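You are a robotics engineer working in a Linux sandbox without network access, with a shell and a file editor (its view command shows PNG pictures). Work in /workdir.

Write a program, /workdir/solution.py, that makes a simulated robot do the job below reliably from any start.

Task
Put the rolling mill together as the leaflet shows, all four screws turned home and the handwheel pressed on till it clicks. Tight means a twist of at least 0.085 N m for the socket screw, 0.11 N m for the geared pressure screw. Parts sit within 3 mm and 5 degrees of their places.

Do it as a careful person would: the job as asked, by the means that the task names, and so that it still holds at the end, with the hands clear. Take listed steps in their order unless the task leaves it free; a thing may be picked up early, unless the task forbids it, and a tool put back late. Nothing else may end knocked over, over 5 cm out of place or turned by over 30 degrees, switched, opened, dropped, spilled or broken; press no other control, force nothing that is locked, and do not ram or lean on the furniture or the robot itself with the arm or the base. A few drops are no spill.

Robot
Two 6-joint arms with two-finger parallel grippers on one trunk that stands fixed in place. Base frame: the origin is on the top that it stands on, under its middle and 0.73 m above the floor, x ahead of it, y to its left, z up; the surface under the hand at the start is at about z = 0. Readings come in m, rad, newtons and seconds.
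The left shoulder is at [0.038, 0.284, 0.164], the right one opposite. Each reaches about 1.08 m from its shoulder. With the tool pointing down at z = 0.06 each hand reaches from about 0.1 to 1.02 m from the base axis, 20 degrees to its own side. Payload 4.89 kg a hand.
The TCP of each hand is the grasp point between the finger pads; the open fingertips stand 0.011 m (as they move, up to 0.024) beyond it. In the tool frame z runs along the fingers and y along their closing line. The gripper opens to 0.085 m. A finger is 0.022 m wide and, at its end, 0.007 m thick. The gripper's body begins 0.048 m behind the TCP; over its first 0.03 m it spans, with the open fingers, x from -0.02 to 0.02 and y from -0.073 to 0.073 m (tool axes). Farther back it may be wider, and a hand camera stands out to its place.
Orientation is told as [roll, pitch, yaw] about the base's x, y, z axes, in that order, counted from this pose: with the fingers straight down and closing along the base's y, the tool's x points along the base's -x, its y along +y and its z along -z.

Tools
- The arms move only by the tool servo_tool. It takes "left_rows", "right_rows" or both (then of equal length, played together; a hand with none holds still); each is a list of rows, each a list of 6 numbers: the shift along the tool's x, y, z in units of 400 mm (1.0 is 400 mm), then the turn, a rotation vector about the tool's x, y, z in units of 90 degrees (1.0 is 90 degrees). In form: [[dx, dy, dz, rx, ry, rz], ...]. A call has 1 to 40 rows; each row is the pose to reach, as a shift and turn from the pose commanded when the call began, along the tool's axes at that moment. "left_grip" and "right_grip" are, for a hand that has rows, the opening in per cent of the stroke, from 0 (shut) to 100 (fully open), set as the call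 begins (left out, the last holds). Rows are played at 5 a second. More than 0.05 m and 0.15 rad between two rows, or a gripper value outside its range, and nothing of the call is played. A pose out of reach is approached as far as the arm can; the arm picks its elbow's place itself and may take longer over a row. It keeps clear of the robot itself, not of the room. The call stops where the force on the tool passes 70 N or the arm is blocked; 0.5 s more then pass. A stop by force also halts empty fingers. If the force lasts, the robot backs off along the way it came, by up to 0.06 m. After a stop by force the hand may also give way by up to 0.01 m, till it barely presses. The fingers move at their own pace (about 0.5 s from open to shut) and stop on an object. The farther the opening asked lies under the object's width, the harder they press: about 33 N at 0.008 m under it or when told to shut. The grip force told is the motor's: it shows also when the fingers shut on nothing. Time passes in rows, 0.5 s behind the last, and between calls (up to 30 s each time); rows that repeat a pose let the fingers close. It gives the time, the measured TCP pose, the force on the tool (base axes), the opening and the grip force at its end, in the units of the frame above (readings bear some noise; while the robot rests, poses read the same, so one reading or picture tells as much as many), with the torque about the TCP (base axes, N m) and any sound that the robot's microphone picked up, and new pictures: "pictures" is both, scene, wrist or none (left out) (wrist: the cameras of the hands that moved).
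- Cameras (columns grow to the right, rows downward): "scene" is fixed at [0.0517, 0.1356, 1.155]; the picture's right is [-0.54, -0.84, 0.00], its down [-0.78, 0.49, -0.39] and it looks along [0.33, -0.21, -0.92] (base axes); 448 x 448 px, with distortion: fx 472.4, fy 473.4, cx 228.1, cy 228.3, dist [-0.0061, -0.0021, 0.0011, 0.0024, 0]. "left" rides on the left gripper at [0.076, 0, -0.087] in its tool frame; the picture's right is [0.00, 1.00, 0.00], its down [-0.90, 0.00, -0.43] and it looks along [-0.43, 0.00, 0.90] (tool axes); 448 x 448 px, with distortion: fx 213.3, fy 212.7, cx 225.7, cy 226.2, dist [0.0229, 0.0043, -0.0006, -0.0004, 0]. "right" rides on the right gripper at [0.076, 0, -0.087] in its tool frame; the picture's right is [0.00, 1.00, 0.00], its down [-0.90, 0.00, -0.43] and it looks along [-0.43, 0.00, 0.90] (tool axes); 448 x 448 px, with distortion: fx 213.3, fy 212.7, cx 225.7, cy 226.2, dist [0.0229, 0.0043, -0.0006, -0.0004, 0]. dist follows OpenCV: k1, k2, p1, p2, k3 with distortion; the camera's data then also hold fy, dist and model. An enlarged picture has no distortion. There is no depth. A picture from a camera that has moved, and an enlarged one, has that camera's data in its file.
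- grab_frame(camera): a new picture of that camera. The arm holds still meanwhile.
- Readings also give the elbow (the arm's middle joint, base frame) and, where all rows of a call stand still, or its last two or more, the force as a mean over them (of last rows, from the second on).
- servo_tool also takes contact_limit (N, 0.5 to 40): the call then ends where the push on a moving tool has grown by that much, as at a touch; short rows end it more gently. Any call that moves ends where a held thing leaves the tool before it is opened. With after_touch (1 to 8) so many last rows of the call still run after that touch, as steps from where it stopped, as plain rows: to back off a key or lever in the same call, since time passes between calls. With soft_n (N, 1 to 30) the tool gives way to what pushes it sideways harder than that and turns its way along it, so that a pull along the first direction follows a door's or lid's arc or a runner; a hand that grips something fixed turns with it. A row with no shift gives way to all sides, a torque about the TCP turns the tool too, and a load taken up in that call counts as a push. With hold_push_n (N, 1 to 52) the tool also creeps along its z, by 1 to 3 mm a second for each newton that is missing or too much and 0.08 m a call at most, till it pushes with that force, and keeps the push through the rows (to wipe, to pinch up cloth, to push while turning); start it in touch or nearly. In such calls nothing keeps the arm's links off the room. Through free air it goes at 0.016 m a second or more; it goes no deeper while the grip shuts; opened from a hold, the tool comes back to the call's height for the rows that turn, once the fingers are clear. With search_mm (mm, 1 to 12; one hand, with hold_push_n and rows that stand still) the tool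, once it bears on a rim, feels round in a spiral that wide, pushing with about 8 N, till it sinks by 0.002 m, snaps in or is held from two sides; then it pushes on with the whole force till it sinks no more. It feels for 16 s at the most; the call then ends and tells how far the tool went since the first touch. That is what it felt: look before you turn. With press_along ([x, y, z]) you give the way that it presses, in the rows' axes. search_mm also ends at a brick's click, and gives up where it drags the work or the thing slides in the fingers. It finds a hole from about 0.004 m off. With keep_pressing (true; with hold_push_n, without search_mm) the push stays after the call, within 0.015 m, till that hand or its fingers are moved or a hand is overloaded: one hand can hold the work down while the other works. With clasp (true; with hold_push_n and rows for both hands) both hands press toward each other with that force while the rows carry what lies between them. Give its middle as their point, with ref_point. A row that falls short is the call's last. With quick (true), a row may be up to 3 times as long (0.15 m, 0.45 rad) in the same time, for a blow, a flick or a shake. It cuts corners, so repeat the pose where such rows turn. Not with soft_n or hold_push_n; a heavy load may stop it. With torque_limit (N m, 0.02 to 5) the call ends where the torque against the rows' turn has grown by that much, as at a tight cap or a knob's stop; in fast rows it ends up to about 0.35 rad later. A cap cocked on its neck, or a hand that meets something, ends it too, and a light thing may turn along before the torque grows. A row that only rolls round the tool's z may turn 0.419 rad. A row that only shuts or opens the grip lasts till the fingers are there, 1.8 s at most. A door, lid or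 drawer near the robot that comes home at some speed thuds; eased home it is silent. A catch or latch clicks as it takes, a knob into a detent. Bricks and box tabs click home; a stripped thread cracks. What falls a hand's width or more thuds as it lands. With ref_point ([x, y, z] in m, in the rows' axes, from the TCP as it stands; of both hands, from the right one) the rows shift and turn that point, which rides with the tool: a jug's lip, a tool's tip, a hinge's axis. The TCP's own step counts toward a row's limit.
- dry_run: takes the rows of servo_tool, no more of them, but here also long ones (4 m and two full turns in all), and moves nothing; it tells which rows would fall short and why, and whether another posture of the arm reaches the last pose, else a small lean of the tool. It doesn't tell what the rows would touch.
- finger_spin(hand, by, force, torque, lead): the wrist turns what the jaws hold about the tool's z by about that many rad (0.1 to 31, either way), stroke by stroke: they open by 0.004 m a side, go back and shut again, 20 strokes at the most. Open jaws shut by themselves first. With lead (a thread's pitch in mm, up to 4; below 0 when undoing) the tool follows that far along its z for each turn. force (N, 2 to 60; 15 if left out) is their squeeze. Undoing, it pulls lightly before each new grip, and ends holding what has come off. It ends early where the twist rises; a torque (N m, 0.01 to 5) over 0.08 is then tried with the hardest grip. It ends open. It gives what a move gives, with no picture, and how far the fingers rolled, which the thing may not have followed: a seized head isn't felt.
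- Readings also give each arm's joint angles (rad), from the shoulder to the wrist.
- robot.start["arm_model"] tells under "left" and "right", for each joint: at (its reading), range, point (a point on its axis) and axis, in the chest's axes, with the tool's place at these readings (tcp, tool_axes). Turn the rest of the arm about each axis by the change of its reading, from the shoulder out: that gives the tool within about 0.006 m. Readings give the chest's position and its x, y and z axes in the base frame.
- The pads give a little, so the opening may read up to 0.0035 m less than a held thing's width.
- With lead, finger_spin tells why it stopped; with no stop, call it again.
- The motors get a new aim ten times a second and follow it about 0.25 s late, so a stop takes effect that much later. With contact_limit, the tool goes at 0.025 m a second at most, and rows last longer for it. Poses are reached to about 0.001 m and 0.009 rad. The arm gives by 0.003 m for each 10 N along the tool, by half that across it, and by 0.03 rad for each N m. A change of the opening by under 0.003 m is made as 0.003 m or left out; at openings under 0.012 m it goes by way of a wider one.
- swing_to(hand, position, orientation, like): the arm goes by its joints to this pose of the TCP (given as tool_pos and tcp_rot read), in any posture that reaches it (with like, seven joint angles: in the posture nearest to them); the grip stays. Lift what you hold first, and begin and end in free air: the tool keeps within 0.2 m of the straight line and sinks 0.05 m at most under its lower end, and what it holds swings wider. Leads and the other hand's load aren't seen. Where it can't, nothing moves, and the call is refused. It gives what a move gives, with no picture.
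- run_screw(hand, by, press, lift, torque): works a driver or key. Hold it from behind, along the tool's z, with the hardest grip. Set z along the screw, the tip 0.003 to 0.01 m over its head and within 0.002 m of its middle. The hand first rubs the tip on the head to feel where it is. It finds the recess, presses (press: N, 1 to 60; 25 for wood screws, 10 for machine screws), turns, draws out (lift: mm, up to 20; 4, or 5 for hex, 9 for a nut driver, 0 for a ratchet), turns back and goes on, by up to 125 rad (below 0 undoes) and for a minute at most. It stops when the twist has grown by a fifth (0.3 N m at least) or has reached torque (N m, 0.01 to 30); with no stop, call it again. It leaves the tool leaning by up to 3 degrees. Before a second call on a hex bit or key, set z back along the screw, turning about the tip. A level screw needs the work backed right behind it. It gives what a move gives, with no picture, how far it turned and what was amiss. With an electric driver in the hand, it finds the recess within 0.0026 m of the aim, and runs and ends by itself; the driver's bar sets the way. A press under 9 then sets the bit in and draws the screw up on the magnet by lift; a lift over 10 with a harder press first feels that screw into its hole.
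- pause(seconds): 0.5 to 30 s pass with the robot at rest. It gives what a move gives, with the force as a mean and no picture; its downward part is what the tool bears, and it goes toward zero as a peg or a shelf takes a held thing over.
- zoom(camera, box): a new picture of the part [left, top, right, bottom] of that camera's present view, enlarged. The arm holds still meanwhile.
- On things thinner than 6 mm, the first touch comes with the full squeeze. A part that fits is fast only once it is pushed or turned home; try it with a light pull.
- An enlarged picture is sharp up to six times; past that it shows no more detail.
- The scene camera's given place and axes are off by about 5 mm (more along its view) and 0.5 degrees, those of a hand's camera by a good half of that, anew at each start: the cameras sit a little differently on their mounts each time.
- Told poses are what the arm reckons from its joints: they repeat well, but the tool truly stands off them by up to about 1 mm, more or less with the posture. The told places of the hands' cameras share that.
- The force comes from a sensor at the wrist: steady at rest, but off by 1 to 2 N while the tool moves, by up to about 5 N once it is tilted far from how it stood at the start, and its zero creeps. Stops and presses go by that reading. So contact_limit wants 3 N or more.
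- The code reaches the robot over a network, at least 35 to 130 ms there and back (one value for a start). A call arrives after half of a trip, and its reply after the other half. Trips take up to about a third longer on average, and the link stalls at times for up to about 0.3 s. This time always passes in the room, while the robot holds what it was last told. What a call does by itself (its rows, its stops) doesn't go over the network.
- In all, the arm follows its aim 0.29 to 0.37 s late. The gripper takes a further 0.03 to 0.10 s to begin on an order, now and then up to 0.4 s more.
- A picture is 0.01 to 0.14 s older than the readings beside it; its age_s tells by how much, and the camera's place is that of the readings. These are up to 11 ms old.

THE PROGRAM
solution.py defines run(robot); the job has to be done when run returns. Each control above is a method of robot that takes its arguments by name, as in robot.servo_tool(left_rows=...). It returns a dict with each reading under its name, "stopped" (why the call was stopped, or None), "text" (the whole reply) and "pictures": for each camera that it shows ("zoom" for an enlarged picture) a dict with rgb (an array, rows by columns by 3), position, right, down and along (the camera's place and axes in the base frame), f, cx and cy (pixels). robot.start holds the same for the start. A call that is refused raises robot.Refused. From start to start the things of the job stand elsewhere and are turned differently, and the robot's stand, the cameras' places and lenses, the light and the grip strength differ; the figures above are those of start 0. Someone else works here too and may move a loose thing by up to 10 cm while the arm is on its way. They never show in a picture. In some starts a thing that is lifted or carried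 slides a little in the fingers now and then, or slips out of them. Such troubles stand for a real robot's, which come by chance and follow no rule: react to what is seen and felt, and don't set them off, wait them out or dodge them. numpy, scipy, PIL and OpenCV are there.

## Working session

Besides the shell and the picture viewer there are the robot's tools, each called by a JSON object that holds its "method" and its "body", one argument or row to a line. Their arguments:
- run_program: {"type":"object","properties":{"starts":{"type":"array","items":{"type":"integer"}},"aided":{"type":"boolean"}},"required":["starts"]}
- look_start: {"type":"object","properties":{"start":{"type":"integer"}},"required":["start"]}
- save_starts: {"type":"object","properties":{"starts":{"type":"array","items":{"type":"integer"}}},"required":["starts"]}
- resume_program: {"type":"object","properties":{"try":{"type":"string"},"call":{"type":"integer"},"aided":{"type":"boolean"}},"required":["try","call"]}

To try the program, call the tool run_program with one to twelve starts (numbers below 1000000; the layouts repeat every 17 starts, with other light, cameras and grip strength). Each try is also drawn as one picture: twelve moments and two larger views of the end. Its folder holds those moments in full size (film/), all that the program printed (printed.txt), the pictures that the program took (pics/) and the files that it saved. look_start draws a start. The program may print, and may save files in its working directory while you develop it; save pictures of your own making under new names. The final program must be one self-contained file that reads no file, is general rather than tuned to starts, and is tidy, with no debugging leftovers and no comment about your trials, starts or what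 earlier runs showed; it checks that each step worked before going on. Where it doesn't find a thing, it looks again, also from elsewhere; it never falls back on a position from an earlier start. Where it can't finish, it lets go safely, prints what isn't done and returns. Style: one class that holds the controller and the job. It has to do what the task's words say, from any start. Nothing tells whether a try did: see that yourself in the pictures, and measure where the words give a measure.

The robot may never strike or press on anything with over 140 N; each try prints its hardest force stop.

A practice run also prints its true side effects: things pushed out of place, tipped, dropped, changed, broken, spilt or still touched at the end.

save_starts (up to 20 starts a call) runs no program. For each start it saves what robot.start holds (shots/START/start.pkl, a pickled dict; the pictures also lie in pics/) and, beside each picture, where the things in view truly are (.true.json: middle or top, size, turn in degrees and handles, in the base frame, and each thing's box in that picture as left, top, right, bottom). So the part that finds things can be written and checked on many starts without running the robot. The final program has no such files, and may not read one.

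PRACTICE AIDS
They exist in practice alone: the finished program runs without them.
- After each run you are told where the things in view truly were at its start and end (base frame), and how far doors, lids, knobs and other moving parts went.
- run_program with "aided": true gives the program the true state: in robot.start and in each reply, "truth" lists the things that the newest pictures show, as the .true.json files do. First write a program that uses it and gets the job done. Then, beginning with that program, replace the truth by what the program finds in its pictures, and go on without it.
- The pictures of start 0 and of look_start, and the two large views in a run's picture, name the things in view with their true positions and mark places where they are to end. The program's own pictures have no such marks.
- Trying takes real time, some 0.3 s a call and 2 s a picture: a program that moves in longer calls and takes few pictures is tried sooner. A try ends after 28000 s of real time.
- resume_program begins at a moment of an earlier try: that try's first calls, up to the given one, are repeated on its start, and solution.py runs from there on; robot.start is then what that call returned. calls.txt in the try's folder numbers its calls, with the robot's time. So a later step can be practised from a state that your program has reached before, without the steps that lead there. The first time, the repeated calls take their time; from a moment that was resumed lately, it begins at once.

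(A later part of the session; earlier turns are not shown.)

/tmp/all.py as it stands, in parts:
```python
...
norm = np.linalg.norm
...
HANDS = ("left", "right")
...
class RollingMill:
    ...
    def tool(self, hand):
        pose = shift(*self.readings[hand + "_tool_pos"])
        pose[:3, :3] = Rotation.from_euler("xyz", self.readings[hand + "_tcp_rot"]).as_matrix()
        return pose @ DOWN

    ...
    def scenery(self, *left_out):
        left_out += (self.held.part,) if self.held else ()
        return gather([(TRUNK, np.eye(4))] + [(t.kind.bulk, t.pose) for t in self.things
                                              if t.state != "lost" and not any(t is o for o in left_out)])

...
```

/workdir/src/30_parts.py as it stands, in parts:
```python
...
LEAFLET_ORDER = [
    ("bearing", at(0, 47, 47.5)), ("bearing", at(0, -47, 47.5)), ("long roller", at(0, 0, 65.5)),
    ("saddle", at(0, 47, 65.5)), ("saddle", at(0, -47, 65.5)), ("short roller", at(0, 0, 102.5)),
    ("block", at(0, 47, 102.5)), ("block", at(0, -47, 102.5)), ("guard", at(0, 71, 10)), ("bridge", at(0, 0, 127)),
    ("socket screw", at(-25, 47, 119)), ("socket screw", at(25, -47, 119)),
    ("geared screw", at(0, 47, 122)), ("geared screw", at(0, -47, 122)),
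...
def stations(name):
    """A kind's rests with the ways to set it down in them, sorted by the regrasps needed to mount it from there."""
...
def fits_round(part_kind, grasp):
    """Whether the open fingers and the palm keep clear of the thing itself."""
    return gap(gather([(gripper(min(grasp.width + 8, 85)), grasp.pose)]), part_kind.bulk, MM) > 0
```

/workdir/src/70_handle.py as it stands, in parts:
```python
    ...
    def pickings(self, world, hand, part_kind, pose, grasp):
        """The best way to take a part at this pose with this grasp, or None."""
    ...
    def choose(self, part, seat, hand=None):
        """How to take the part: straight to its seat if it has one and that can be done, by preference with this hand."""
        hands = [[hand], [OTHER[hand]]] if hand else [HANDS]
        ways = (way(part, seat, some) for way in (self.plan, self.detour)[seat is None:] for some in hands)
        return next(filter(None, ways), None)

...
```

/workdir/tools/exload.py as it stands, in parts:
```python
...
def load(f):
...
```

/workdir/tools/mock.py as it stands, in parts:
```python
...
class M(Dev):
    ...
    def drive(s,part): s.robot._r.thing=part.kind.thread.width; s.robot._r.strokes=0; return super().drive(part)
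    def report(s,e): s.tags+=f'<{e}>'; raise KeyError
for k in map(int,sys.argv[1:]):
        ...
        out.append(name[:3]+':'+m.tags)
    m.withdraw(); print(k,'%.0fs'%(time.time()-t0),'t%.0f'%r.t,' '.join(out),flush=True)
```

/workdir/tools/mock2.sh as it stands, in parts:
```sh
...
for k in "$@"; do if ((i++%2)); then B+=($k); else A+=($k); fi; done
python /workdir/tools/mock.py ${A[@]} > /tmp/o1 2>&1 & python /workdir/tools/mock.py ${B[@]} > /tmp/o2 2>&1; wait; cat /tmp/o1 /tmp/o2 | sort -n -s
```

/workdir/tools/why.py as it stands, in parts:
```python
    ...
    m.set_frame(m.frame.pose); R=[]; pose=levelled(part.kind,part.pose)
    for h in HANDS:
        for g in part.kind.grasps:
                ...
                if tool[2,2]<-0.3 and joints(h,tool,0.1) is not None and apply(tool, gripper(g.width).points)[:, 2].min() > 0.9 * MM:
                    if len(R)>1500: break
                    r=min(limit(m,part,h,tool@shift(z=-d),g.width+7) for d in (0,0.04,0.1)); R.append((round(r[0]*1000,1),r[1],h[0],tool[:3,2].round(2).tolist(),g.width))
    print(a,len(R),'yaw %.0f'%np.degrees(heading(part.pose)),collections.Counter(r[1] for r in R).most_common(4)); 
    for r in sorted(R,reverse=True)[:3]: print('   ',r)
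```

```bash
cd /workdir && cat src/40_posing.py && sed -n 1,130p src/15_pictures.py | grep -nE "^def |\"\"\"" && grep -nE "^def |\"\"\"" src/35_finding.py src/10_geom.py | cut -d: -f3- && export OMP_NUM_THREADS=1 && python tools/exshow.py runs/038_start58/ex_0898.pkl runs/038_start48/ex_0228.pkl
```

```text
# ---------------------------------------------------------------- telling how a thing lies

OUTLINE, MARGIN = 20, 28


def spread_turns(count):
    """Turns that are spread evenly over all there are."""
    k = np.arange(count) + 0.5
    a, b, r, s = 2 * PI * k / np.sqrt(2), 2 * PI * k / 1.53375117, np.sqrt(k / count), np.sqrt(1 - k / count)
    return Rotation.from_quat(np.c_[r * np.sin(a), r * np.cos(a), s * np.sin(b), s * np.cos(b)]).as_matrix()


TURNS = spread_turns(4000)
SIDES = spread_turns(300)[:, 2]


def any_turns(part_kind):
    """All the ways that a thing can be turned, its symmetries aside."""
    return TURNS[np.einsum("nij,sji->ns", TURNS, np.array(part_kind.symmetries)[:, :3, :3]).argmax(1) == 0]


def resting_turns(part_kind, rest):
    return [(turn("z", yaw) @ rest)[:3, :3] for yaw in np.arange(0, 2 * PI / rest_symmetry(part_kind, rest) - 0.01, PI / 12)]


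def lattice(part_kind, centre, halves, finest=0.0):
    """Places in a box, close enough together to look for this kind at each."""
    step = max(part_kind.radius / 10, finest)
    ticks = [np.arange(-int(half / step), int(half / step) + 1) * step for half in halves]
    return centre + np.stack(np.meshgrid(*ticks), -1).reshape(-1, 3)


@functools.cache
def sketch(name, side):
    """Some of a kind's edge points that show from this side, their edges' directions, and points within it."""
    part_kind = KINDS[name]
    shape, normal = part_kind.shape, part_kind.shape.n1 + part_kind.shape.n2
    f1, f2 = shape.n1 @ SIDES[side] > 0, shape.n2 @ SIDES[side] > 0
    seen = np.flatnonzero(np.where(shape.sharp, f1 | f2, f1 != f2))
    seen = seen[~hidden(shape.solids, (shape.points + 0.06 * MM * normal)[seen], part_kind.centre + SIDES[side])]
    length = np.cumsum(shape.size[seen] * norm(np.cross(shape.along[seen], SIDES[side]), axis=1))
    seen = seen[np.searchsorted(length, (np.arange(72) + 0.5) / 72 * length[-1])]
    inward = -normal[seen] / norm(normal[seen], axis=1)[:, None] * 0.1 * part_kind.radius
    points = shape.points[seen] - part_kind.centre
    return np.vstack([points, (points + inward)[::2]]), shape.along[seen]


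def clues(part_kind, pic, centre, shade, known):
    """Notes, at a scale that suits the kind, where unexplained edges run each of eight ways and where its material shows."""
    pic.scale = min(1.0, OUTLINE * norm(pic.pose[:3, 3] - centre) / (part_kind.radius * pic.f))
    small = Record(rgb=cv2.resize(pic.rgb, None, fx=pic.scale, fy=pic.scale, interpolation=cv2.INTER_AREA))
    tones = cv2.resize(pic.tones, small.rgb.shape[1::-1], interpolation=cv2.INTER_AREA)
    right, down = (cv2.Sobel(tones, cv2.CV_32F, *order, scale=1 / 8) for order in ((1, 0), (0, 1)))
    slopes = np.array([norm(down * np.cos(a) - right * np.sin(a), axis=2) for a in np.arange(8) * PI / 8], np.float32)
    edges = (slopes - np.roll(slopes, 4, 0)).clip(0) ** 2
    edges /= edges + 0.03 ** 2
    explained = np.zeros_like(edges)
    for thing in known:
        shape, seen = thing.kind.shape, showing(thing.kind.shape, thing.pose, pic)
        a, b = (project(pic, apply(thing.pose, shape.points[seen] + s * MM * shape.along[seen])) * pic.scale for s in (-1.3, 1.3))
        for start, end, way in zip(np.int32(a), np.int32(b), bearing(b - a)):
            for k in (way - 1, way, way + 1):
                cv2.line(explained[k % 8], start.tolist(), end.tolist(), 0.85, 3)
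    edges = np.array([cv2.GaussianBlur(cv2.dilate(e, np.ones((3, 3))), (0, 0), 0.8) for e in edges * (1 - explained)])
    edges -= 0.6 * cv2.GaussianBlur(edges.mean(0), (0, 0), 4)
    sort_tones(small, shade, 0.5)
    material = np.max([small.looks[tone] for tone in part_kind.tones], axis=0)
    taken = silhouette([([s for s in t.kind.solids if s.tone in MISTAKEN_FOR[part_kind.tones[0]]], t.pose) for t in known], pic)
    free = (1 - silhouette(pic.own, pic)) * (True if pic.free is None else pic.free)
    taken, free = (cv2.resize(np.float32(mask), small.rgb.shape[1::-1]) for mask in (taken, free))
    pic.clues = np.vstack([edges, [(material - 0.4) * (1 - 0.7 * taken)]]) * free


def bearing(along):
    """Which of eight ways lines in a picture run."""
    return np.round(np.arctan2(along[:, 1], along[:, 0]) * 8 / PI).astype(int) % 8


def likely_poses(part_kind, pics, turns, places):
    """For each turn and each patch of places, how well the thing fits the pictures' clues at best, and its pose there."""
    found, patches = [], ((places - places.min(0)) // 0.07) @ [1, 50, 2500]
    for patch in np.unique(patches):
        spots, views = places[patches == patch], []
        for pic in pics:
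            xy = np.int32(project(pic, spots) * pic.scale)
            corner, size = xy.min(0), np.ptp(xy, axis=0) + 1
            move = np.float32([[1, 0, MARGIN - corner[0]], [0, 1, MARGIN - corner[1]]])
            window = np.array([cv2.warpAffine(layer, move, (size + 2 * MARGIN).tolist()) for layer in pic.clues])
            views.append((np.lib.stride_tricks.sliding_window_view(window, size[::-1], (1, 2)), (xy - corner) @ [1, size[0]],
                          (project(pic, spots.mean(0) + MM * np.eye(3)) - project(pic, spots.mean(0))) * pic.scale / MM,
                          pic.pose[:3, 3] - spots.mean(0)))
        for rotation in turns:
            scores = 0.0
            for windows, index, slope, eye in views:
                points, along = sketch(part_kind.name, np.argmax(SIDES @ (eye @ rotation)))
                x, y = np.int32(points @ rotation.T @ slope + MARGIN + 0.5).clip(0, 2 * MARGIN).T
                layers = np.r_[bearing(along @ rotation.T @ slope), np.full(len(points) - len(along), 8)]
                scores = scores + windows[layers, y, x].mean(0).ravel()[index]
            pose = shift(*spots[scores.argmax()] - rotation @ part_kind.centre)
            pose[:3, :3] = rotation
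            found.append((scores.max() / len(pics), pose))
    return found


def best_apart(part_kind, scored, count, least_apart):
    """The best few of the scored poses that differ from one another."""
    kept = []
    for score, pose in sorted(scored, key=lambda s: -s[0])[:30 * count]:
        if len(kept) < count and all(difference(part_kind, pose, other) > least_apart for _, other in kept):
            kept.append((score, pose))
    return kept


def sharpened(part_kind, pics, pose):
    """A likely pose made more exact by trying small turns and shifts of it."""
    for step in (0.12, 0.08, 0.04):
        turns = [twist([0, 0, 0, *axis * step])[:3, :3] @ pose[:3, :3] for axis in (0 * X, X, -X, Y, -Y, Z, -Z)]
        places = lattice(part_kind, apply(pose, part_kind.centre), [0.11 * part_kind.radius] * 3)
        score, pose = max(likely_poses(part_kind, pics, turns, places), key=lambda s: s[0])
    return score, pose
3:def picture(raw):
13:def project(pic, points, pose=None):
18:def sample(image, xy):
24:def showing(shape, pose, pic):
25:    """Indices of the model's edge points that the picture shows."""
42:def edge_marks(shape, pose, pic, reach):
43:    """For each edge point in view, the picture's strongest edges across it, up to reach pixels off."""
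69:def pull(marks, xy, spread):
70:    """How far each point is to move across its edge, and how much that counts."""
77:def solve(marks, pixels, sigma, spreads, start=None):
78:    """Unknowns, known beforehand to within sigma, that lay pixels(unknowns) on the marked edges."""
94:def borne_out(shape, pose, pics):
95:    """How much of the model's edges the pictures bear out, and how much of them is in view."""
103:def agreement(shape, pose, pics):
108:def fit(shape, pose, pics, sigma, reaches=(12, 6, 3), axes=np.eye(3)):
109:    """Pose that lays the model on the pictures; sigma bounds its shift and turn along the given axes."""
def lens(pic):
    """The matrix that takes directions in the base frame to the picture's pixels."""
def on_plane(pic, xy, height):
    """Where the rays through these pixels meet a level plane."""
def from_above(tiles):
    """One picture that looks straight down, put together from enlarged ones taken from the same place."""
def paint(mask, solid, pose, pic, corner=(0, 0), scale=1.0, value=1):
    """Fills the part of the mask that the solid covers."""
def silhouette(placed, pic):
    """The pixels that these pairs of solids and their pose cover."""
def shades(pic, blur=1.0):
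def table_shade(pics):
def sort_tones(pic, table, blur=1.0):
    """Notes how much each pixel looks like each material."""
def cell_to_pixel(pic, height=0.0):
    """The matrix that takes the cells of the table's plan, at this height, to the picture's pixels."""
def on_plan(pics, layer):
    """A plan of the table with the most that any picture's layer shows in each cell."""
def table_outline(bare):
    """Corners of the table top, from the plan of where it lies bare."""
def leaflet_places(paper):
    """Poses of the leaflets, from a plan that is 1 where paper may lie and -1 where it doesn't."""
def clutter_places(unexplained):
    """Poses and sizes (mm) of the large patches on a plan of what covers the table."""
def emptiness(pics, point):
    """How much the pictures show only table or wood at this point."""
def weigh_evidence(part_kind, pic, known):
    """Notes for each of the kind's materials 1 where it shows, -1 where it doesn't, 0 where that can't be told."""
def stencil_match(part_kind, pose, pic, slack):
    """Slides the kind's outline over the evidence by up to slack pixels; the best match and the pose there."""
def sightings(part_kind, pic, support, rests):
    """Poses at which the picture may show a thing of this kind, each with how well its outline matches."""
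def difference(part_kind, a, b):
    """How far two poses of a thing differ, its symmetries aside."""
def rest_symmetry(part_kind, rest):
    """How many times the resting thing looks the same in one turn about the vertical."""
def shift(x=0.0, y=0.0, z=0.0):
def twist(six):
    """Pose from a shift and a rotation vector."""
def untwist(pose):
def turn(axis, angle):
def apply(pose, points):
def apart(a, b):
    """One number for how far two poses differ; a radian counts as 0.1 m."""
def heading(pose):
def wrap(angle, period=2 * PI):
def circle(radius, x=0.0, y=0.0, n=28):
def cog(teeth, root, tip, root_width, tip_width):
    """Outline of a spur gear with one tooth on the x axis."""
def prism(outline, z0, z1, tone, pose=np.eye(4), holes=()):
    """A counter-clockwise outline drawn out along z."""
def box(x0, x1, y0, y1, z0, z1, tone, pose=np.eye(4), holes=()):
def rod(radius, z0, z1, tone, pose=np.eye(4), x=0.0, y=0.0, holes=()):
def within(solid, xy):
    """Which of the points lie inside the solid's outline."""
def hidden(solids, points, eye):
    """Which of the points have a solid between them and the eye."""
def edges_of(solids):
    """Rows of start, end, the two faces' normals and whether the edge is sharp."""
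def model(solids, spacing):
    """Solids with points spread along those of their edges that can show."""
def body(solids, spacing):
    """Solids taken as boxes and cylinders, with points along their edges."""
def gather(placed):
    """One body from pairs of a body and its pose."""
def distances(bulk, points, which=slice(None)):
    """Signed distance of each point (columns) from each of the body's solids (rows)."""
def gap(a, b, enough):
    """The distance between two bodies, as far as it is under enough."""
```

View /tmp/ex.png

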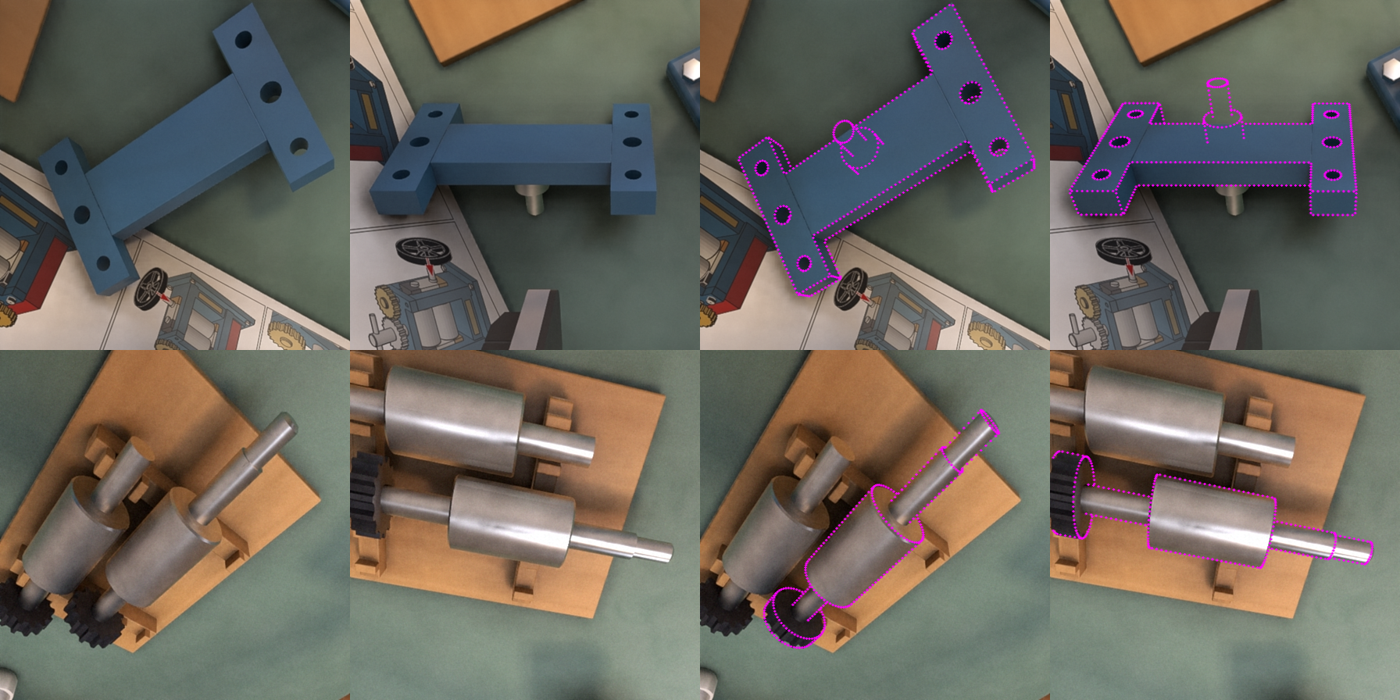

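```bash
cd /workdir && awk -F'[][ ]' '$2>=255 && $2<=400' runs/038_start57/log.txt | grep -E "travel|dry|grip|find|examined|FORCED|SEARCH" | cut -c1-170 | head -40; ls runs/038_start57/pics_*; python - <<'E'
import pickle,numpy as np,glob
from PIL import Image
f=sorted(glob.glob('/workdir/runs/038_start57/pics_*.pkl'),key=lambda s:int(s.split('_')[-1][:-4]))[3]
P=pickle.load(open(f,'rb')); print(f,len(P),[p['pose'][:2,3].round(2).tolist() for p in P])
P=sorted(P,key=lambda p:np.linalg.norm(p['pose'][:2,3]-[0.3,0.02]))[:2]
Image.fromarray(np.hstack([np.array(Image.fromarray(p['rgb']).resize((700,int(700*p['rgb'].shape[0]/p['rgb'].shape[1]))))[:500] for p in P])).save('/tmp/ex.png')
E
```

```text
[258 t311 r472]  travel left [ 222.3  -137.51  144.33] True err [-0.32 -0.26 -1.07 -0.11 -0.06  0.18]
[260 t311 r476] examined long roller True [ 222.29 -145.02   31.95] up [-0.01 -0.    1.  ] true off [ 0.71 -0.98 -0.95] 0.53/114(0) 0.38/62(323) 0.38/62(323) 0.17/-20(27)
[260 t311 r476] grip long roller left cost 0.05 open 56 tool z [-0. -0. -1.] at [ 222.85 -140.02   44.22]
[264 t320 r484]  call servo_tool left {'left_grip': 0.0} w35.6 g40 F [-0.2  0.5  0.4] T [-0.04  0.    0.  ] {}
[268 t328 r495] FORCED long roller 0.68 [566.69  31.37 375.03]
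[269 t329 r497]  call servo_tool left {'left_grip': 58.352941176470594} w50.0 g0 F [-0.1 -0.2  0.1] T [ 0.02 -0.01  0.01] {'heard': 'thud, thud'}
[270 t330 r498]  call servo_tool left {'left_grip': 0.0} w0.0 g33 F [-0.1 -0.2  0.1] T [ 0.01 -0.01  0.01] {}
[271 t332 r500] SEARCH long roller [ 518.34 -202.44  287.1 ] true off [-223.34   59.44 -256.1 ]
[275 t339 r508]  travel left [380. 600. 450.] True err [-1.1   0.2   1.    0.23  0.06  0.4 ]
[277 t341 r511]  travel right [ 500.   -302.44  450.  ] True err [-1.2   0.34  0.5   0.11  0.11 -0.11]
[278 t342 r512]  call servo_tool right {'right_grip': 100.0} w85.3 g0 F [ 0.9 -0.4  0. ] T [0.05 0.1  0.02] {}
[286 t345 r520]  travel right [ 500.   -102.44  450.  ] True err [-0.9   0.24  0.2   0.23 -0.29  0.  ]
[292 t345 r530] find long roller [(0.28, 629, -193, 23), (0.23, 692, -199, 23), (0.22, 606, 37, 23)]
[294 t352 r536]  travel right [ 614.91 -168.04  178.94] True err [-0.86  0.14 -0.05 -0.24 -0.06  0.09]
[298 t354 r541]  travel right [ 571.04 -159.06  166.96] True err [-0.99 -0.12 -0.36 -0.17 -0.    0.44]
[300 t354 r544] examined long roller False [ 629.07 -192.56   19.01] up [0. 0. 1.] true off [-334.07   49.56   11.99] 0.00/-39(319) 0.00/-44(41) 0.00/-44(65) 0.00/-44(65)
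[302 t358 r547]  travel right [ 658.05 -140.71  170.59] True err [ 0.26  0.    0.43  0.26 -0.23  0.16]
[306 t360 r551]  travel right [ 632.8  -164.82  240.35] True err [-0.19  0.48  0.04 -0.22 -0.11 -0.08]
[308 t360 r554] examined long roller False [ 691.55 -198.74   22.64] up [0. 0. 1.] true off [-396.55   55.74    8.36] 0.00/-38(273) 0.00/-44(244) 0.00/-47(134) 0.00/-47(1
[310 t365 r559]  travel right [ 380. -600.  450.] True err [ 0.2   1.   -0.5   0.   -0.17  0.11]
[313 t371 r566]  travel left [572.33 -20.58 174.22] True err [-1.02 -0.07 -1.07 -0.16  0.17  0.13]
[316 t373 r569]  travel left [605.83 -29.56 174.22] True err [-0.   -0.27 -0.65  0.16  0.06 -0.13]
[317 t373 r572] examined long roller False [605.83  37.45  26.27] up [0. 0. 1.] true off [-298.83  -16.45   -8.27] 0.11/-51(328) 0.00/-57(202) 0.00/-58(326) 0.00/-65(179)
[320 t380 r579]  travel left [380. 600. 450.] True err [-0.6   0.1   0.9   0.23 -0.17 -0.17]
[322 t384 r583]  travel right [ 378.54 -338.7   277.62] True err [-0.34 -0.43 -0.29  0.   -0.23 -0.  ]
[325 t387 r588]  travel right [ 348.42 -367.95  277.62] True err [0.03 0.15 0.01 0.   0.06 0.  ]
[328 t391 r594]  travel right [ 378.54 -397.2   277.62] True err [ 0.22 -0.35 -0.59 -0.07  0.06  0.27]
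[331 t394 r597]  travel right [ 338.23 -344.21  274.65] True err [-0.06  0.14  0.15 -0.11 -0.17 -0.23]
[334 t399 r607]  travel right [ 320.4  -349.99  216.17] True err [ 0.33  0.3  -0.3   0.14 -0.23  0.29]
[338 t402 r612]  travel right [ 378.37 -411.77  228.11] True err [ 0.29 -0.13 -0.15 -0.07  0.06  0.09]
[339 t402 r615] examined long roller False [ 378.37 -383.46   68.17] up [ 0.   -0.02  1.  ] true off [-83.37 240.46 -37.17] 0.24/-1(4) 0.00/-10(134) 0.20/-16(322) 0.20/-1
[341 t407 r620]  travel right [ 500. -620.  450.] True err [ 0.    0.2  -0.3  -0.11 -0.    0.11]
[349 t410 r628]  travel right [ 280. -850.  450.] True err [ 0.2  -0.2  -0.2  -0.11 -0.17  0.11]
[357 t414 r637]  travel right [ 330. -380.  450.] True err [1.3  0.4  1.1  0.11 0.   0.11]
[365 t417 r645]  travel right [250. -80. 450.] True err [0.6  0.3  0.4  0.11 0.   0.11]
[373 t420 r653]  travel right [ 500. -150.  450.] True err [-0.1   0.7   0.4  -0.17  0.29  0.06]
[381 t424 r662]  travel right [ 380. -600.  450.] True err [-0.6   0.    0.   -0.11 -0.29 -0.  ]
[383 t427 r665]  travel left [500. 200. 450.] True err [ 0.6   0.2   0.3  -0.11 -0.11  0.17]
[384 t428 r667]  call servo_tool left {'left_grip': 100.0} w85.3 g0 F [ 0.   0.1 -0.7] T [-0.02 -0.02  0.01] {}
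[392 t431 r674]  travel left [300. 220. 450.] True err [ 0.3   0.5   0.3   0.   -0.29  0.17]
runs/038_start57/pics_1035.pkl
runs/038_start57/pics_106.pkl
runs/038_start57/pics_1112.pkl
runs/038_start57/pics_1145.pkl
runs/038_start57/pics_1249.pkl
runs/038_start57/pics_1319.pkl
runs/038_start57/pics_1352.pkl
runs/038_start57/pics_1454.pkl
runs/038_start57/pics_171.pkl
runs/038_start57/pics_292.pkl
runs/038_start57/pics_398.pkl
runs/038_start57/pics_474.pkl
runs/038_start57/pics_511.pkl
runs/038_start57/pics_60.pkl
runs/038_start57/pics_616.pkl
runs/038_start57/pics_693.pkl
runs/038_start57/pics_726.pkl
runs/038_start57/pics_828.pkl
runs/038_start57/pics_899.pkl
runs/038_start57/pics_933.pkl
/workdir/runs/038_start57/pics_292.pkl 2 [[0.43, -0.3], [0.42, -0.1]]
```

View /tmp/ex.png

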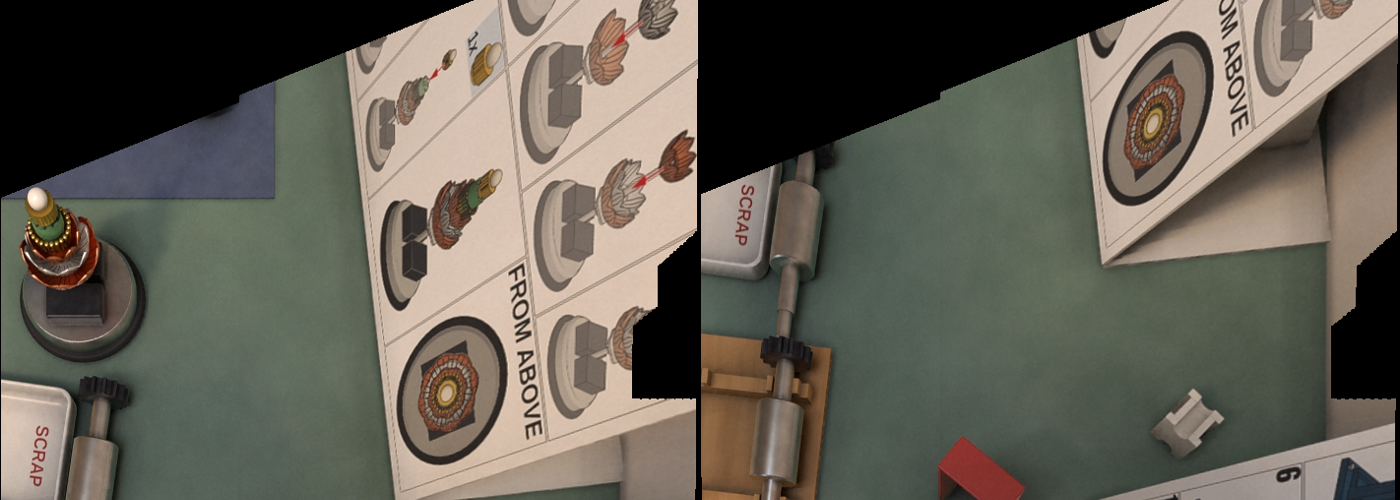

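```bash
cd /workdir && python - <<'E'
s=open('tools/mock.py').read()
s=s.replace("    def report(s,e):","""    carried=[]
    def route(s,hand,goal,then=()):
        legs=super().route(hand,goal,then)
        if legs and s.held and s.held.hand==hand:
            P=np.array([p[:3,3] for leg in legs for p in leg]); L=norm(np.diff(P,axis=0),axis=1).sum(); s.carried=s.carried+[(L,P[:,2].max())]
            if L>0.75 or P[:,2].max()>0.3: s.tags+='(%.0f,%.0f)'%(100*L,100*P[:,2].max())
        return legs
    def report(s,e):""").replace("'t%.0f'%r.t,","'t%.0f'%r.t,'L%.1f'%sum(c[0] for c in m.carried),")
open('tools/mock.py','w').write(s)
E
sed -n '/^def weigh_evidence/,/^def sightings/p;/^def clutter_places/,/^def emptiness/p' src/35_finding.py; sed -n '/^def borne_out/,/^def fit/p' src/15_pictures.py; (time bash tools/mock2.sh 0 3 6 7 8 9 10 12) 2>&1 | tail -30
```

```text
def clutter_places(unexplained):
    """Poses and sizes (mm) of the large patches on a plan of what covers the table."""
    patches = cv2.morphologyEx(np.uint8(unexplained > 0.5), cv2.MORPH_CLOSE, np.ones((3, 3), np.uint8))
    patches = cv2.morphologyEx(patches, cv2.MORPH_OPEN, cv2.getStructuringElement(cv2.MORPH_ELLIPSE, (23, 23)))
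    boxes = [cv2.minAreaRect(c) for c in cv2.findContours(patches, cv2.RETR_EXTERNAL, cv2.CHAIN_APPROX_SIMPLE)[0]]
    return [(shift(*PLAN_CORNER + CELL * np.array(centre)) @ turn("z", np.radians(angle)), np.add(size, 2) * CELL / MM)
            for centre, size, angle in boxes]


def emptiness(pics, point):
def weigh_evidence(part_kind, pic, known):
    """Notes for each of the kind's materials 1 where it shows, -1 where it doesn't, 0 where that can't be told."""
    layers = []
    for tone in part_kind.tones:
        taken = silhouette([([s for s in t.kind.solids if s.tone in MISTAKEN_FOR[tone] | {"mixed"}], t.pose)
                            for t in known], pic)
        taken = cv2.dilate(taken, np.ones((5, 5), np.uint8)) > 0
        layers.append(np.where(taken, -0.5, 2 * pic.looks[tone] * pic.region - 1) * pic.free)
    pic.scale = min(1.0, (18 + 100 * part_kind.radius) * pic.pose[2, 3] / (part_kind.radius * pic.f))
    pic.layers = cv2.resize(np.float32(np.dstack(layers)), None, fx=pic.scale, fy=pic.scale, interpolation=cv2.INTER_AREA)


def stencil_match(part_kind, pose, pic, slack):
    """Slides the kind's outline over the evidence by up to slack pixels; the best match and the pose there."""
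    centre, scale = apply(pose, part_kind.centre), pic.scale
    middle_xy = project(pic, centre)
    xy = project(pic, apply(pose, part_kind.bulk.points[::3])) * scale
    corner = np.floor(xy.min(0)).astype(int) - 6
    size = np.ceil(xy.max(0)).astype(int) + 7 - corner
    if size.max() > 400:
        return -1.0, pose
    labels = np.zeros(size[::-1], np.uint8)
    for solid in sorted(part_kind.solids, key=lambda s: apply(pose @ s.pose, [0, 0, (s.z0 + s.z1) / 2])[2]):
        if solid.tone in part_kind.tones:
            paint(labels, solid, pose, pic, corner / scale, scale, 1 + part_kind.tones.index(solid.tone))
    layers = []
    for k in range(1, 1 + len(part_kind.tones)):
        inside = labels == k
        ring = (cv2.dilate(np.uint8(inside), np.ones((7, 7), np.uint8)) > 0) & (labels == 0)
        layers.append((inside / max(inside.sum(), 1) - ring / max(ring.sum(), 1)) * np.sqrt(inside.sum()))
    stencil = np.float32(np.dstack(layers) / np.abs(layers).sum())
    window = cv2.warpAffine(pic.layers, np.float32([[1, 0, slack - corner[0]], [0, 1, slack - corner[1]]]),
                            tuple(int(v) for v in size + 2 * slack), flags=cv2.INTER_NEAREST)
    _, best, _, where = cv2.minMaxLoc(cv2.matchTemplate(window, stencil, cv2.TM_CCORR))
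    return best, shift(*on_plane(pic, middle_xy + (np.array(where) - slack) / scale, centre[2]) - centre) @ pose


def sightings(part_kind, pic, support, rests):
def borne_out(shape, pose, pics):
    """How much of the model's edges the pictures bear out, and how much of them is in view."""
    got = total = 0.0
    for marks in filter(None, (edge_marks(shape, pose, pic, 3) for pic in pics)):
        got += marks.weight @ (marks.strength * np.exp(-0.5 * (marks.offset / 1.3) ** 2)).max(1)
        total += marks.weight.sum()
    return got, total


def agreement(shape, pose, pics):
    got, total = borne_out(shape, pose, pics)
    return got / (total + 10.0)


def fit(shape, pose, pics, sigma, reaches=(12, 6, 3), axes=np.eye(3)):
0 87s t761 L5.6 bea:r bea:l*r lon:r sad:l sad:l sho:r blo:r blo:r gua:l bri:l soc:r soc:<the fingers find no hold on the socket screw>[392, -317, 10] gea:r gea:l tee:r whe:r
3 28s t745 L9.3 bea:r bea:l*(83,33)r lon:r sad:r sad:r sho:r blo:r blo:r gua:l bri:l*(76,26)l soc:l soc:l*l(62,32) gea:l gea:r tee:l(133,42) whe:r
6 26s t821 L10.4 bea:l bea:l*r*r lon:l(149,42) sad:l sad:r sho:l blo:l blo:r*r gua:r bri:r*(91,17)r soc:r soc:l*l gea:r gea:r tee:r whe:r
7 26s t762 L8.9 bea:l bea:l*l lon:l sad:l sad:l sho:l blo:l blo:l*l gua:l*(89,33)l bri:l soc:r soc:l*r gea:l gea:l tee:r whe:r
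8 28s t674 L8.1 bea:l bea:l lon:l sad:l sad:l sho:l blo:l blo:l gua:l bri:l soc:r*l(108,42) soc:l*l gea:l gea:r tee:r whe:r
9 26s t742 L7.4 bea:l bea:r lon:r sad:r sad:r sho:r blo:r blo:l gua:l bri:l soc:l*r soc:r*(76,24)r gea:l gea:l tee:l whe:r
10 45s t752 L8.8 bea:l bea:r lon:l(150,42) sad:l sad:l*r sho:l blo:r blo:r gua:r bri:r*(76,19)l soc:r soc:<the fingers find no hold on the socket screw>[403, -762, 4] gea:r gea:r tee:r whe:r
12 30s t827 L10.7 bea:r bea:l*(102,42)l*r lon:r sad:r sad:l*(76,25)l sho:l blo:l blo:l*l gua:l bri:l soc:l soc:l*l gea:l gea:l tee:l*l whe:r

real	3m8.899s
user	4m57.065s
sys	0m1.863s
```

```bash
cd /workdir && export OMP_NUM_THREADS=1; (python tools/why.py 0:soc:392:-317 > /tmp/o1 &  python tools/why.py 10:soc:403:-762 > /tmp/o2; wait; cat /tmp/o1 /tmp/o2); diff /tmp/src_034/30_parts.py src/30_parts.py | head -40; python - <<'E'
import pickle,numpy as np
np.set_printoptions(precision=3,suppress=True)
for k in (0,10):
  L,wall,bare,outline=pickle.load(open(f'/tmp/st{k}.pkl','rb'))
  for n,p,st in L:
    if not isinstance(n,tuple) and (n in('board',) or 'sock' in n): print(n,p[:3,3],p[:3,3]+.013*p[:3,2],p[:3,2],round(np.degrees(np.arctan2(p[1,0],p[0,0]))),st)
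  T=pickle.load(open(f'/tmp/sv{k}.pkl','rb'))[1]
  for t in T:
    if 'sock' in t['name'] or 'board' in t['name']: print('  T',t['name'],t.get('centre'),t.get('yaw'),t.get('size'))
E
```

```text
0:soc:392:-317 1501 yaw -109 [('board', 677), ('wheel', 440), ('arm-bridge', 162), ('ik', 152)]
    (np.float64(0.5), 'board', 'l', [-0.0, -0.0, -1.0], 26)
    (np.float64(0.5), 'board', 'l', [-0.0, -0.0, -1.0], 26)
    (np.float64(0.5), 'board', 'l', [-0.0, -0.0, -1.0], 26)
10:soc:403:-762 321 yaw 65 [('board', 320), ('ik', 1)]
    (np.float64(0.3), 'board', 'r', [0.3, 0.65, -0.7], 10)
    (np.float64(0.3), 'board', 'r', [0.3, 0.65, -0.7], 10)
    (np.float64(-0.2), 'board', 'r', [0.21, 0.46, -0.86], 10)
27a28,32
> def grounded(solids, pose):
>     """The pose raised or lowered till the solids just stand on z = 0."""
>     return shift(z=-apply(pose, edges_of(solids)[:, :3])[:, 2].min()) @ pose
> 
> 
29c34
<          proud=0.0, fair=0.34, **more):
---
>          proud=0.0, fair=0.34, rights_from=0.0, **more):
32c37
<     rests = [shift(z=-apply(rest, np.vstack([edges_of(solids)[:, :3]]))[:, 2].min()) @ rest for rest in rests]
---
>     rests = [grounded(solids, rest) for rest in rests]
41c46,47
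<                   rests=rests, usual=usual, axis=axis, thread=thread, proud=proud, fair=fair, tones=tones, **more)
---
>                   rests=rests, usual=usual, axis=axis, thread=thread, proud=proud, fair=fair, rights_from=rights_from,
>                   tones=tones, **more)
62a69,71
>     for (a, b), side in itertools.product(itertools.permutations(np.diag([34, 31, height]), 2), (1, -1)):
>         diagonal, edge = a + side * b, cross(a / norm(a), b / norm(b))
>         grasps += grips(middle, diagonal / norm(diagonal), edge, norm(diagonal), [2], range(-45, 46, 15), cost=2.0)
121c130
<                 thread=Record(pitch=1.0, width=10, tips=21.3, twist=0.095, beyond=0.3))
---
>                 thread=Record(pitch=1.0, width=10, tips=21.2, floor=20, twist=0.095, beyond=0.3))
131c140
<                 entry=17, free=17, drop=0, proud=8.0, thread=Record(pitch=1.25, width=45, tips=32, twist=0.16, beyond=0.0))
---
>                 entry=17, free=17, drop=0, proud=8.0, thread=Record(pitch=1.25, width=45, tips=32, floor=17, twist=0.16, beyond=0.0))
144c153
<     return kind("tee", solids, 1.5, grasps, spins("z", 2), rests, entry=16, free=16, drop=0)
---
>     return kind("tee", solids, 1.5, grasps, spins("z", 2), rests, entry=16, free=16, drop=0, rights_from=0.55)
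255,259c264,269
< def holds_at(rest, symmetries, grasps):
<     """By grasp, the cheapest way to hold a thing in this rest, or so many mm over it as the fingers need to clear the table."""
<     holds = {}
<     for (k, grasp), symmetry in itertools.product(enumerate(grasps), symmetries):
board [ 0.462 -0.289  0.   ] [ 0.462 -0.289  0.013] [0. 0. 1.] 0 fixed
socket screw [ 0.216 -0.156  0.003] [ 0.222 -0.168  0.004] [ 0.497 -0.862  0.099] 120 loose
socket screw [ 0.388 -0.329  0.009] [ 0.392 -0.317  0.01 ] [0.329 0.939 0.099] -109 loose
  T socket screw [0.224, -0.173, 0.004] -175.0 [0.01, 0.01, 0.026]
  T socket screw [0.389, -0.324, 0.01] -174.0 [0.01, 0.01, 0.026]
board [ 0.479 -0.577  0.   ] [ 0.479 -0.577  0.013] [0. 0. 1.] 0 fixed
socket screw [ 0.201 -0.697  0.003] [ 0.207 -0.685  0.004] [0.473 0.875 0.099] -118 loose
socket screw [ 0.408 -0.751  0.003] [ 0.403 -0.763  0.004] [-0.415 -0.905  0.099] 65 loose
  T socket screw [0.208, -0.688, 0.004] 176.0 [0.01, 0.01, 0.026]
  T socket screw [0.402, -0.764, 0.009] -109.0 [0.01, 0.01, 0.026]
```

```bash
cd /workdir && cat > /tmp/w4.py <<'E'
import sys
src=open('/workdir/tools/why.py').read()
src=src.replace("if len(R)>1500: break","pass").replace("[:3]: print","[:14]: print").replace("for h in HANDS:","for h in HANDS[1:]:").replace("g.width))","g.width,round(g.cost,2),fits_round(part.kind,g),np.round(tool[:3,0],1).tolist()))")
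src+='''
    seat=LEAFLET_ORDER[11][1]; t=time.time(); print(m.choose(part,seat),time.time()-t)
    for st in stations('socket screw'):
        print(st.level,st.rest[2,:3].round(2),len(st.holds))
        print(sum(bool(m.pickings(m.scenery(part),'right',part.kind,part.pose,h.grasp)) for h in st.holds))
'''
exec(src)
E
export OMP_NUM_THREADS=1; time python /tmp/w4.py 0:soc:392:-317
```

```text
0:soc:392:-317 1227 yaw -109 [('board', 592), ('wheel', 538), ('arm-board', 45), ('arm-bridge', 19)]
    (np.float64(0.5), 'board', 'r', [-0.0, -0.0, -1.0], 26, 3.3, True, [1.0, 0.2, -0.0])
    (np.float64(0.5), 'board', 'r', [-0.0, -0.0, -1.0], 26, 3.3, True, [-1.0, -0.2, 0.0])
    (np.float64(0.5), 'board', 'r', [-0.0, -0.0, -1.0], 26, 2.9, True, [1.0, 0.2, -0.0])
    (np.float64(0.5), 'board', 'r', [-0.0, -0.0, -1.0], 26, 2.9, True, [-1.0, -0.2, 0.0])
    (np.float64(0.2), 'board', 'r', [0.24, -0.09, -0.97], 26, 3.5, True, [-1.0, 0.1, -0.2])
    (np.float64(0.1), 'wheel', 'r', [0.24, -0.09, -0.97], 26, 3.7, True, [-1.0, 0.1, -0.2])
    (np.float64(-0.5), 'wheel', 'r', [0.24, -0.09, -0.97], 26, 3.3, True, [-1.0, 0.1, -0.2])
    (np.float64(-0.9), 'board', 'r', [0.24, -0.09, -0.97], 26, 3.1, True, [-1.0, 0.1, -0.2])
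    (np.float64(-1.3), 'wheel', 'r', [-0.0, -0.0, -1.0], 26, 2.9, True, [-1.0, 0.1, 0.0])
    (np.float64(-1.3), 'wheel', 'r', [-0.0, -0.0, -1.0], 26, 2.5, True, [-1.0, 0.1, 0.0])
    (np.float64(-1.3), 'board', 'r', [0.24, -0.09, -0.97], 26, 3.3, True, [-1.0, 0.1, -0.2])
    (np.float64(-1.4), 'board', 'r', [0.24, -0.09, -0.97], 26, 2.9, True, [-1.0, 0.1, -0.2])
    (np.float64(-1.5), 'board', 'r', [-0.0, -0.0, -1.0], 26, 3.1, True, [1.0, 0.2, -0.0])
    (np.float64(-1.5), 'board', 'r', [-0.0, -0.0, -1.0], 26, 3.1, True, [-1.0, -0.2, 0.0])
None 3.9850921630859375
0 [0.99 0.   0.1 ] 411
0
1 [-0.  0. -1.] 20
0
real	0m17.199s
user	0m17.082s
sys	0m0.116s
```

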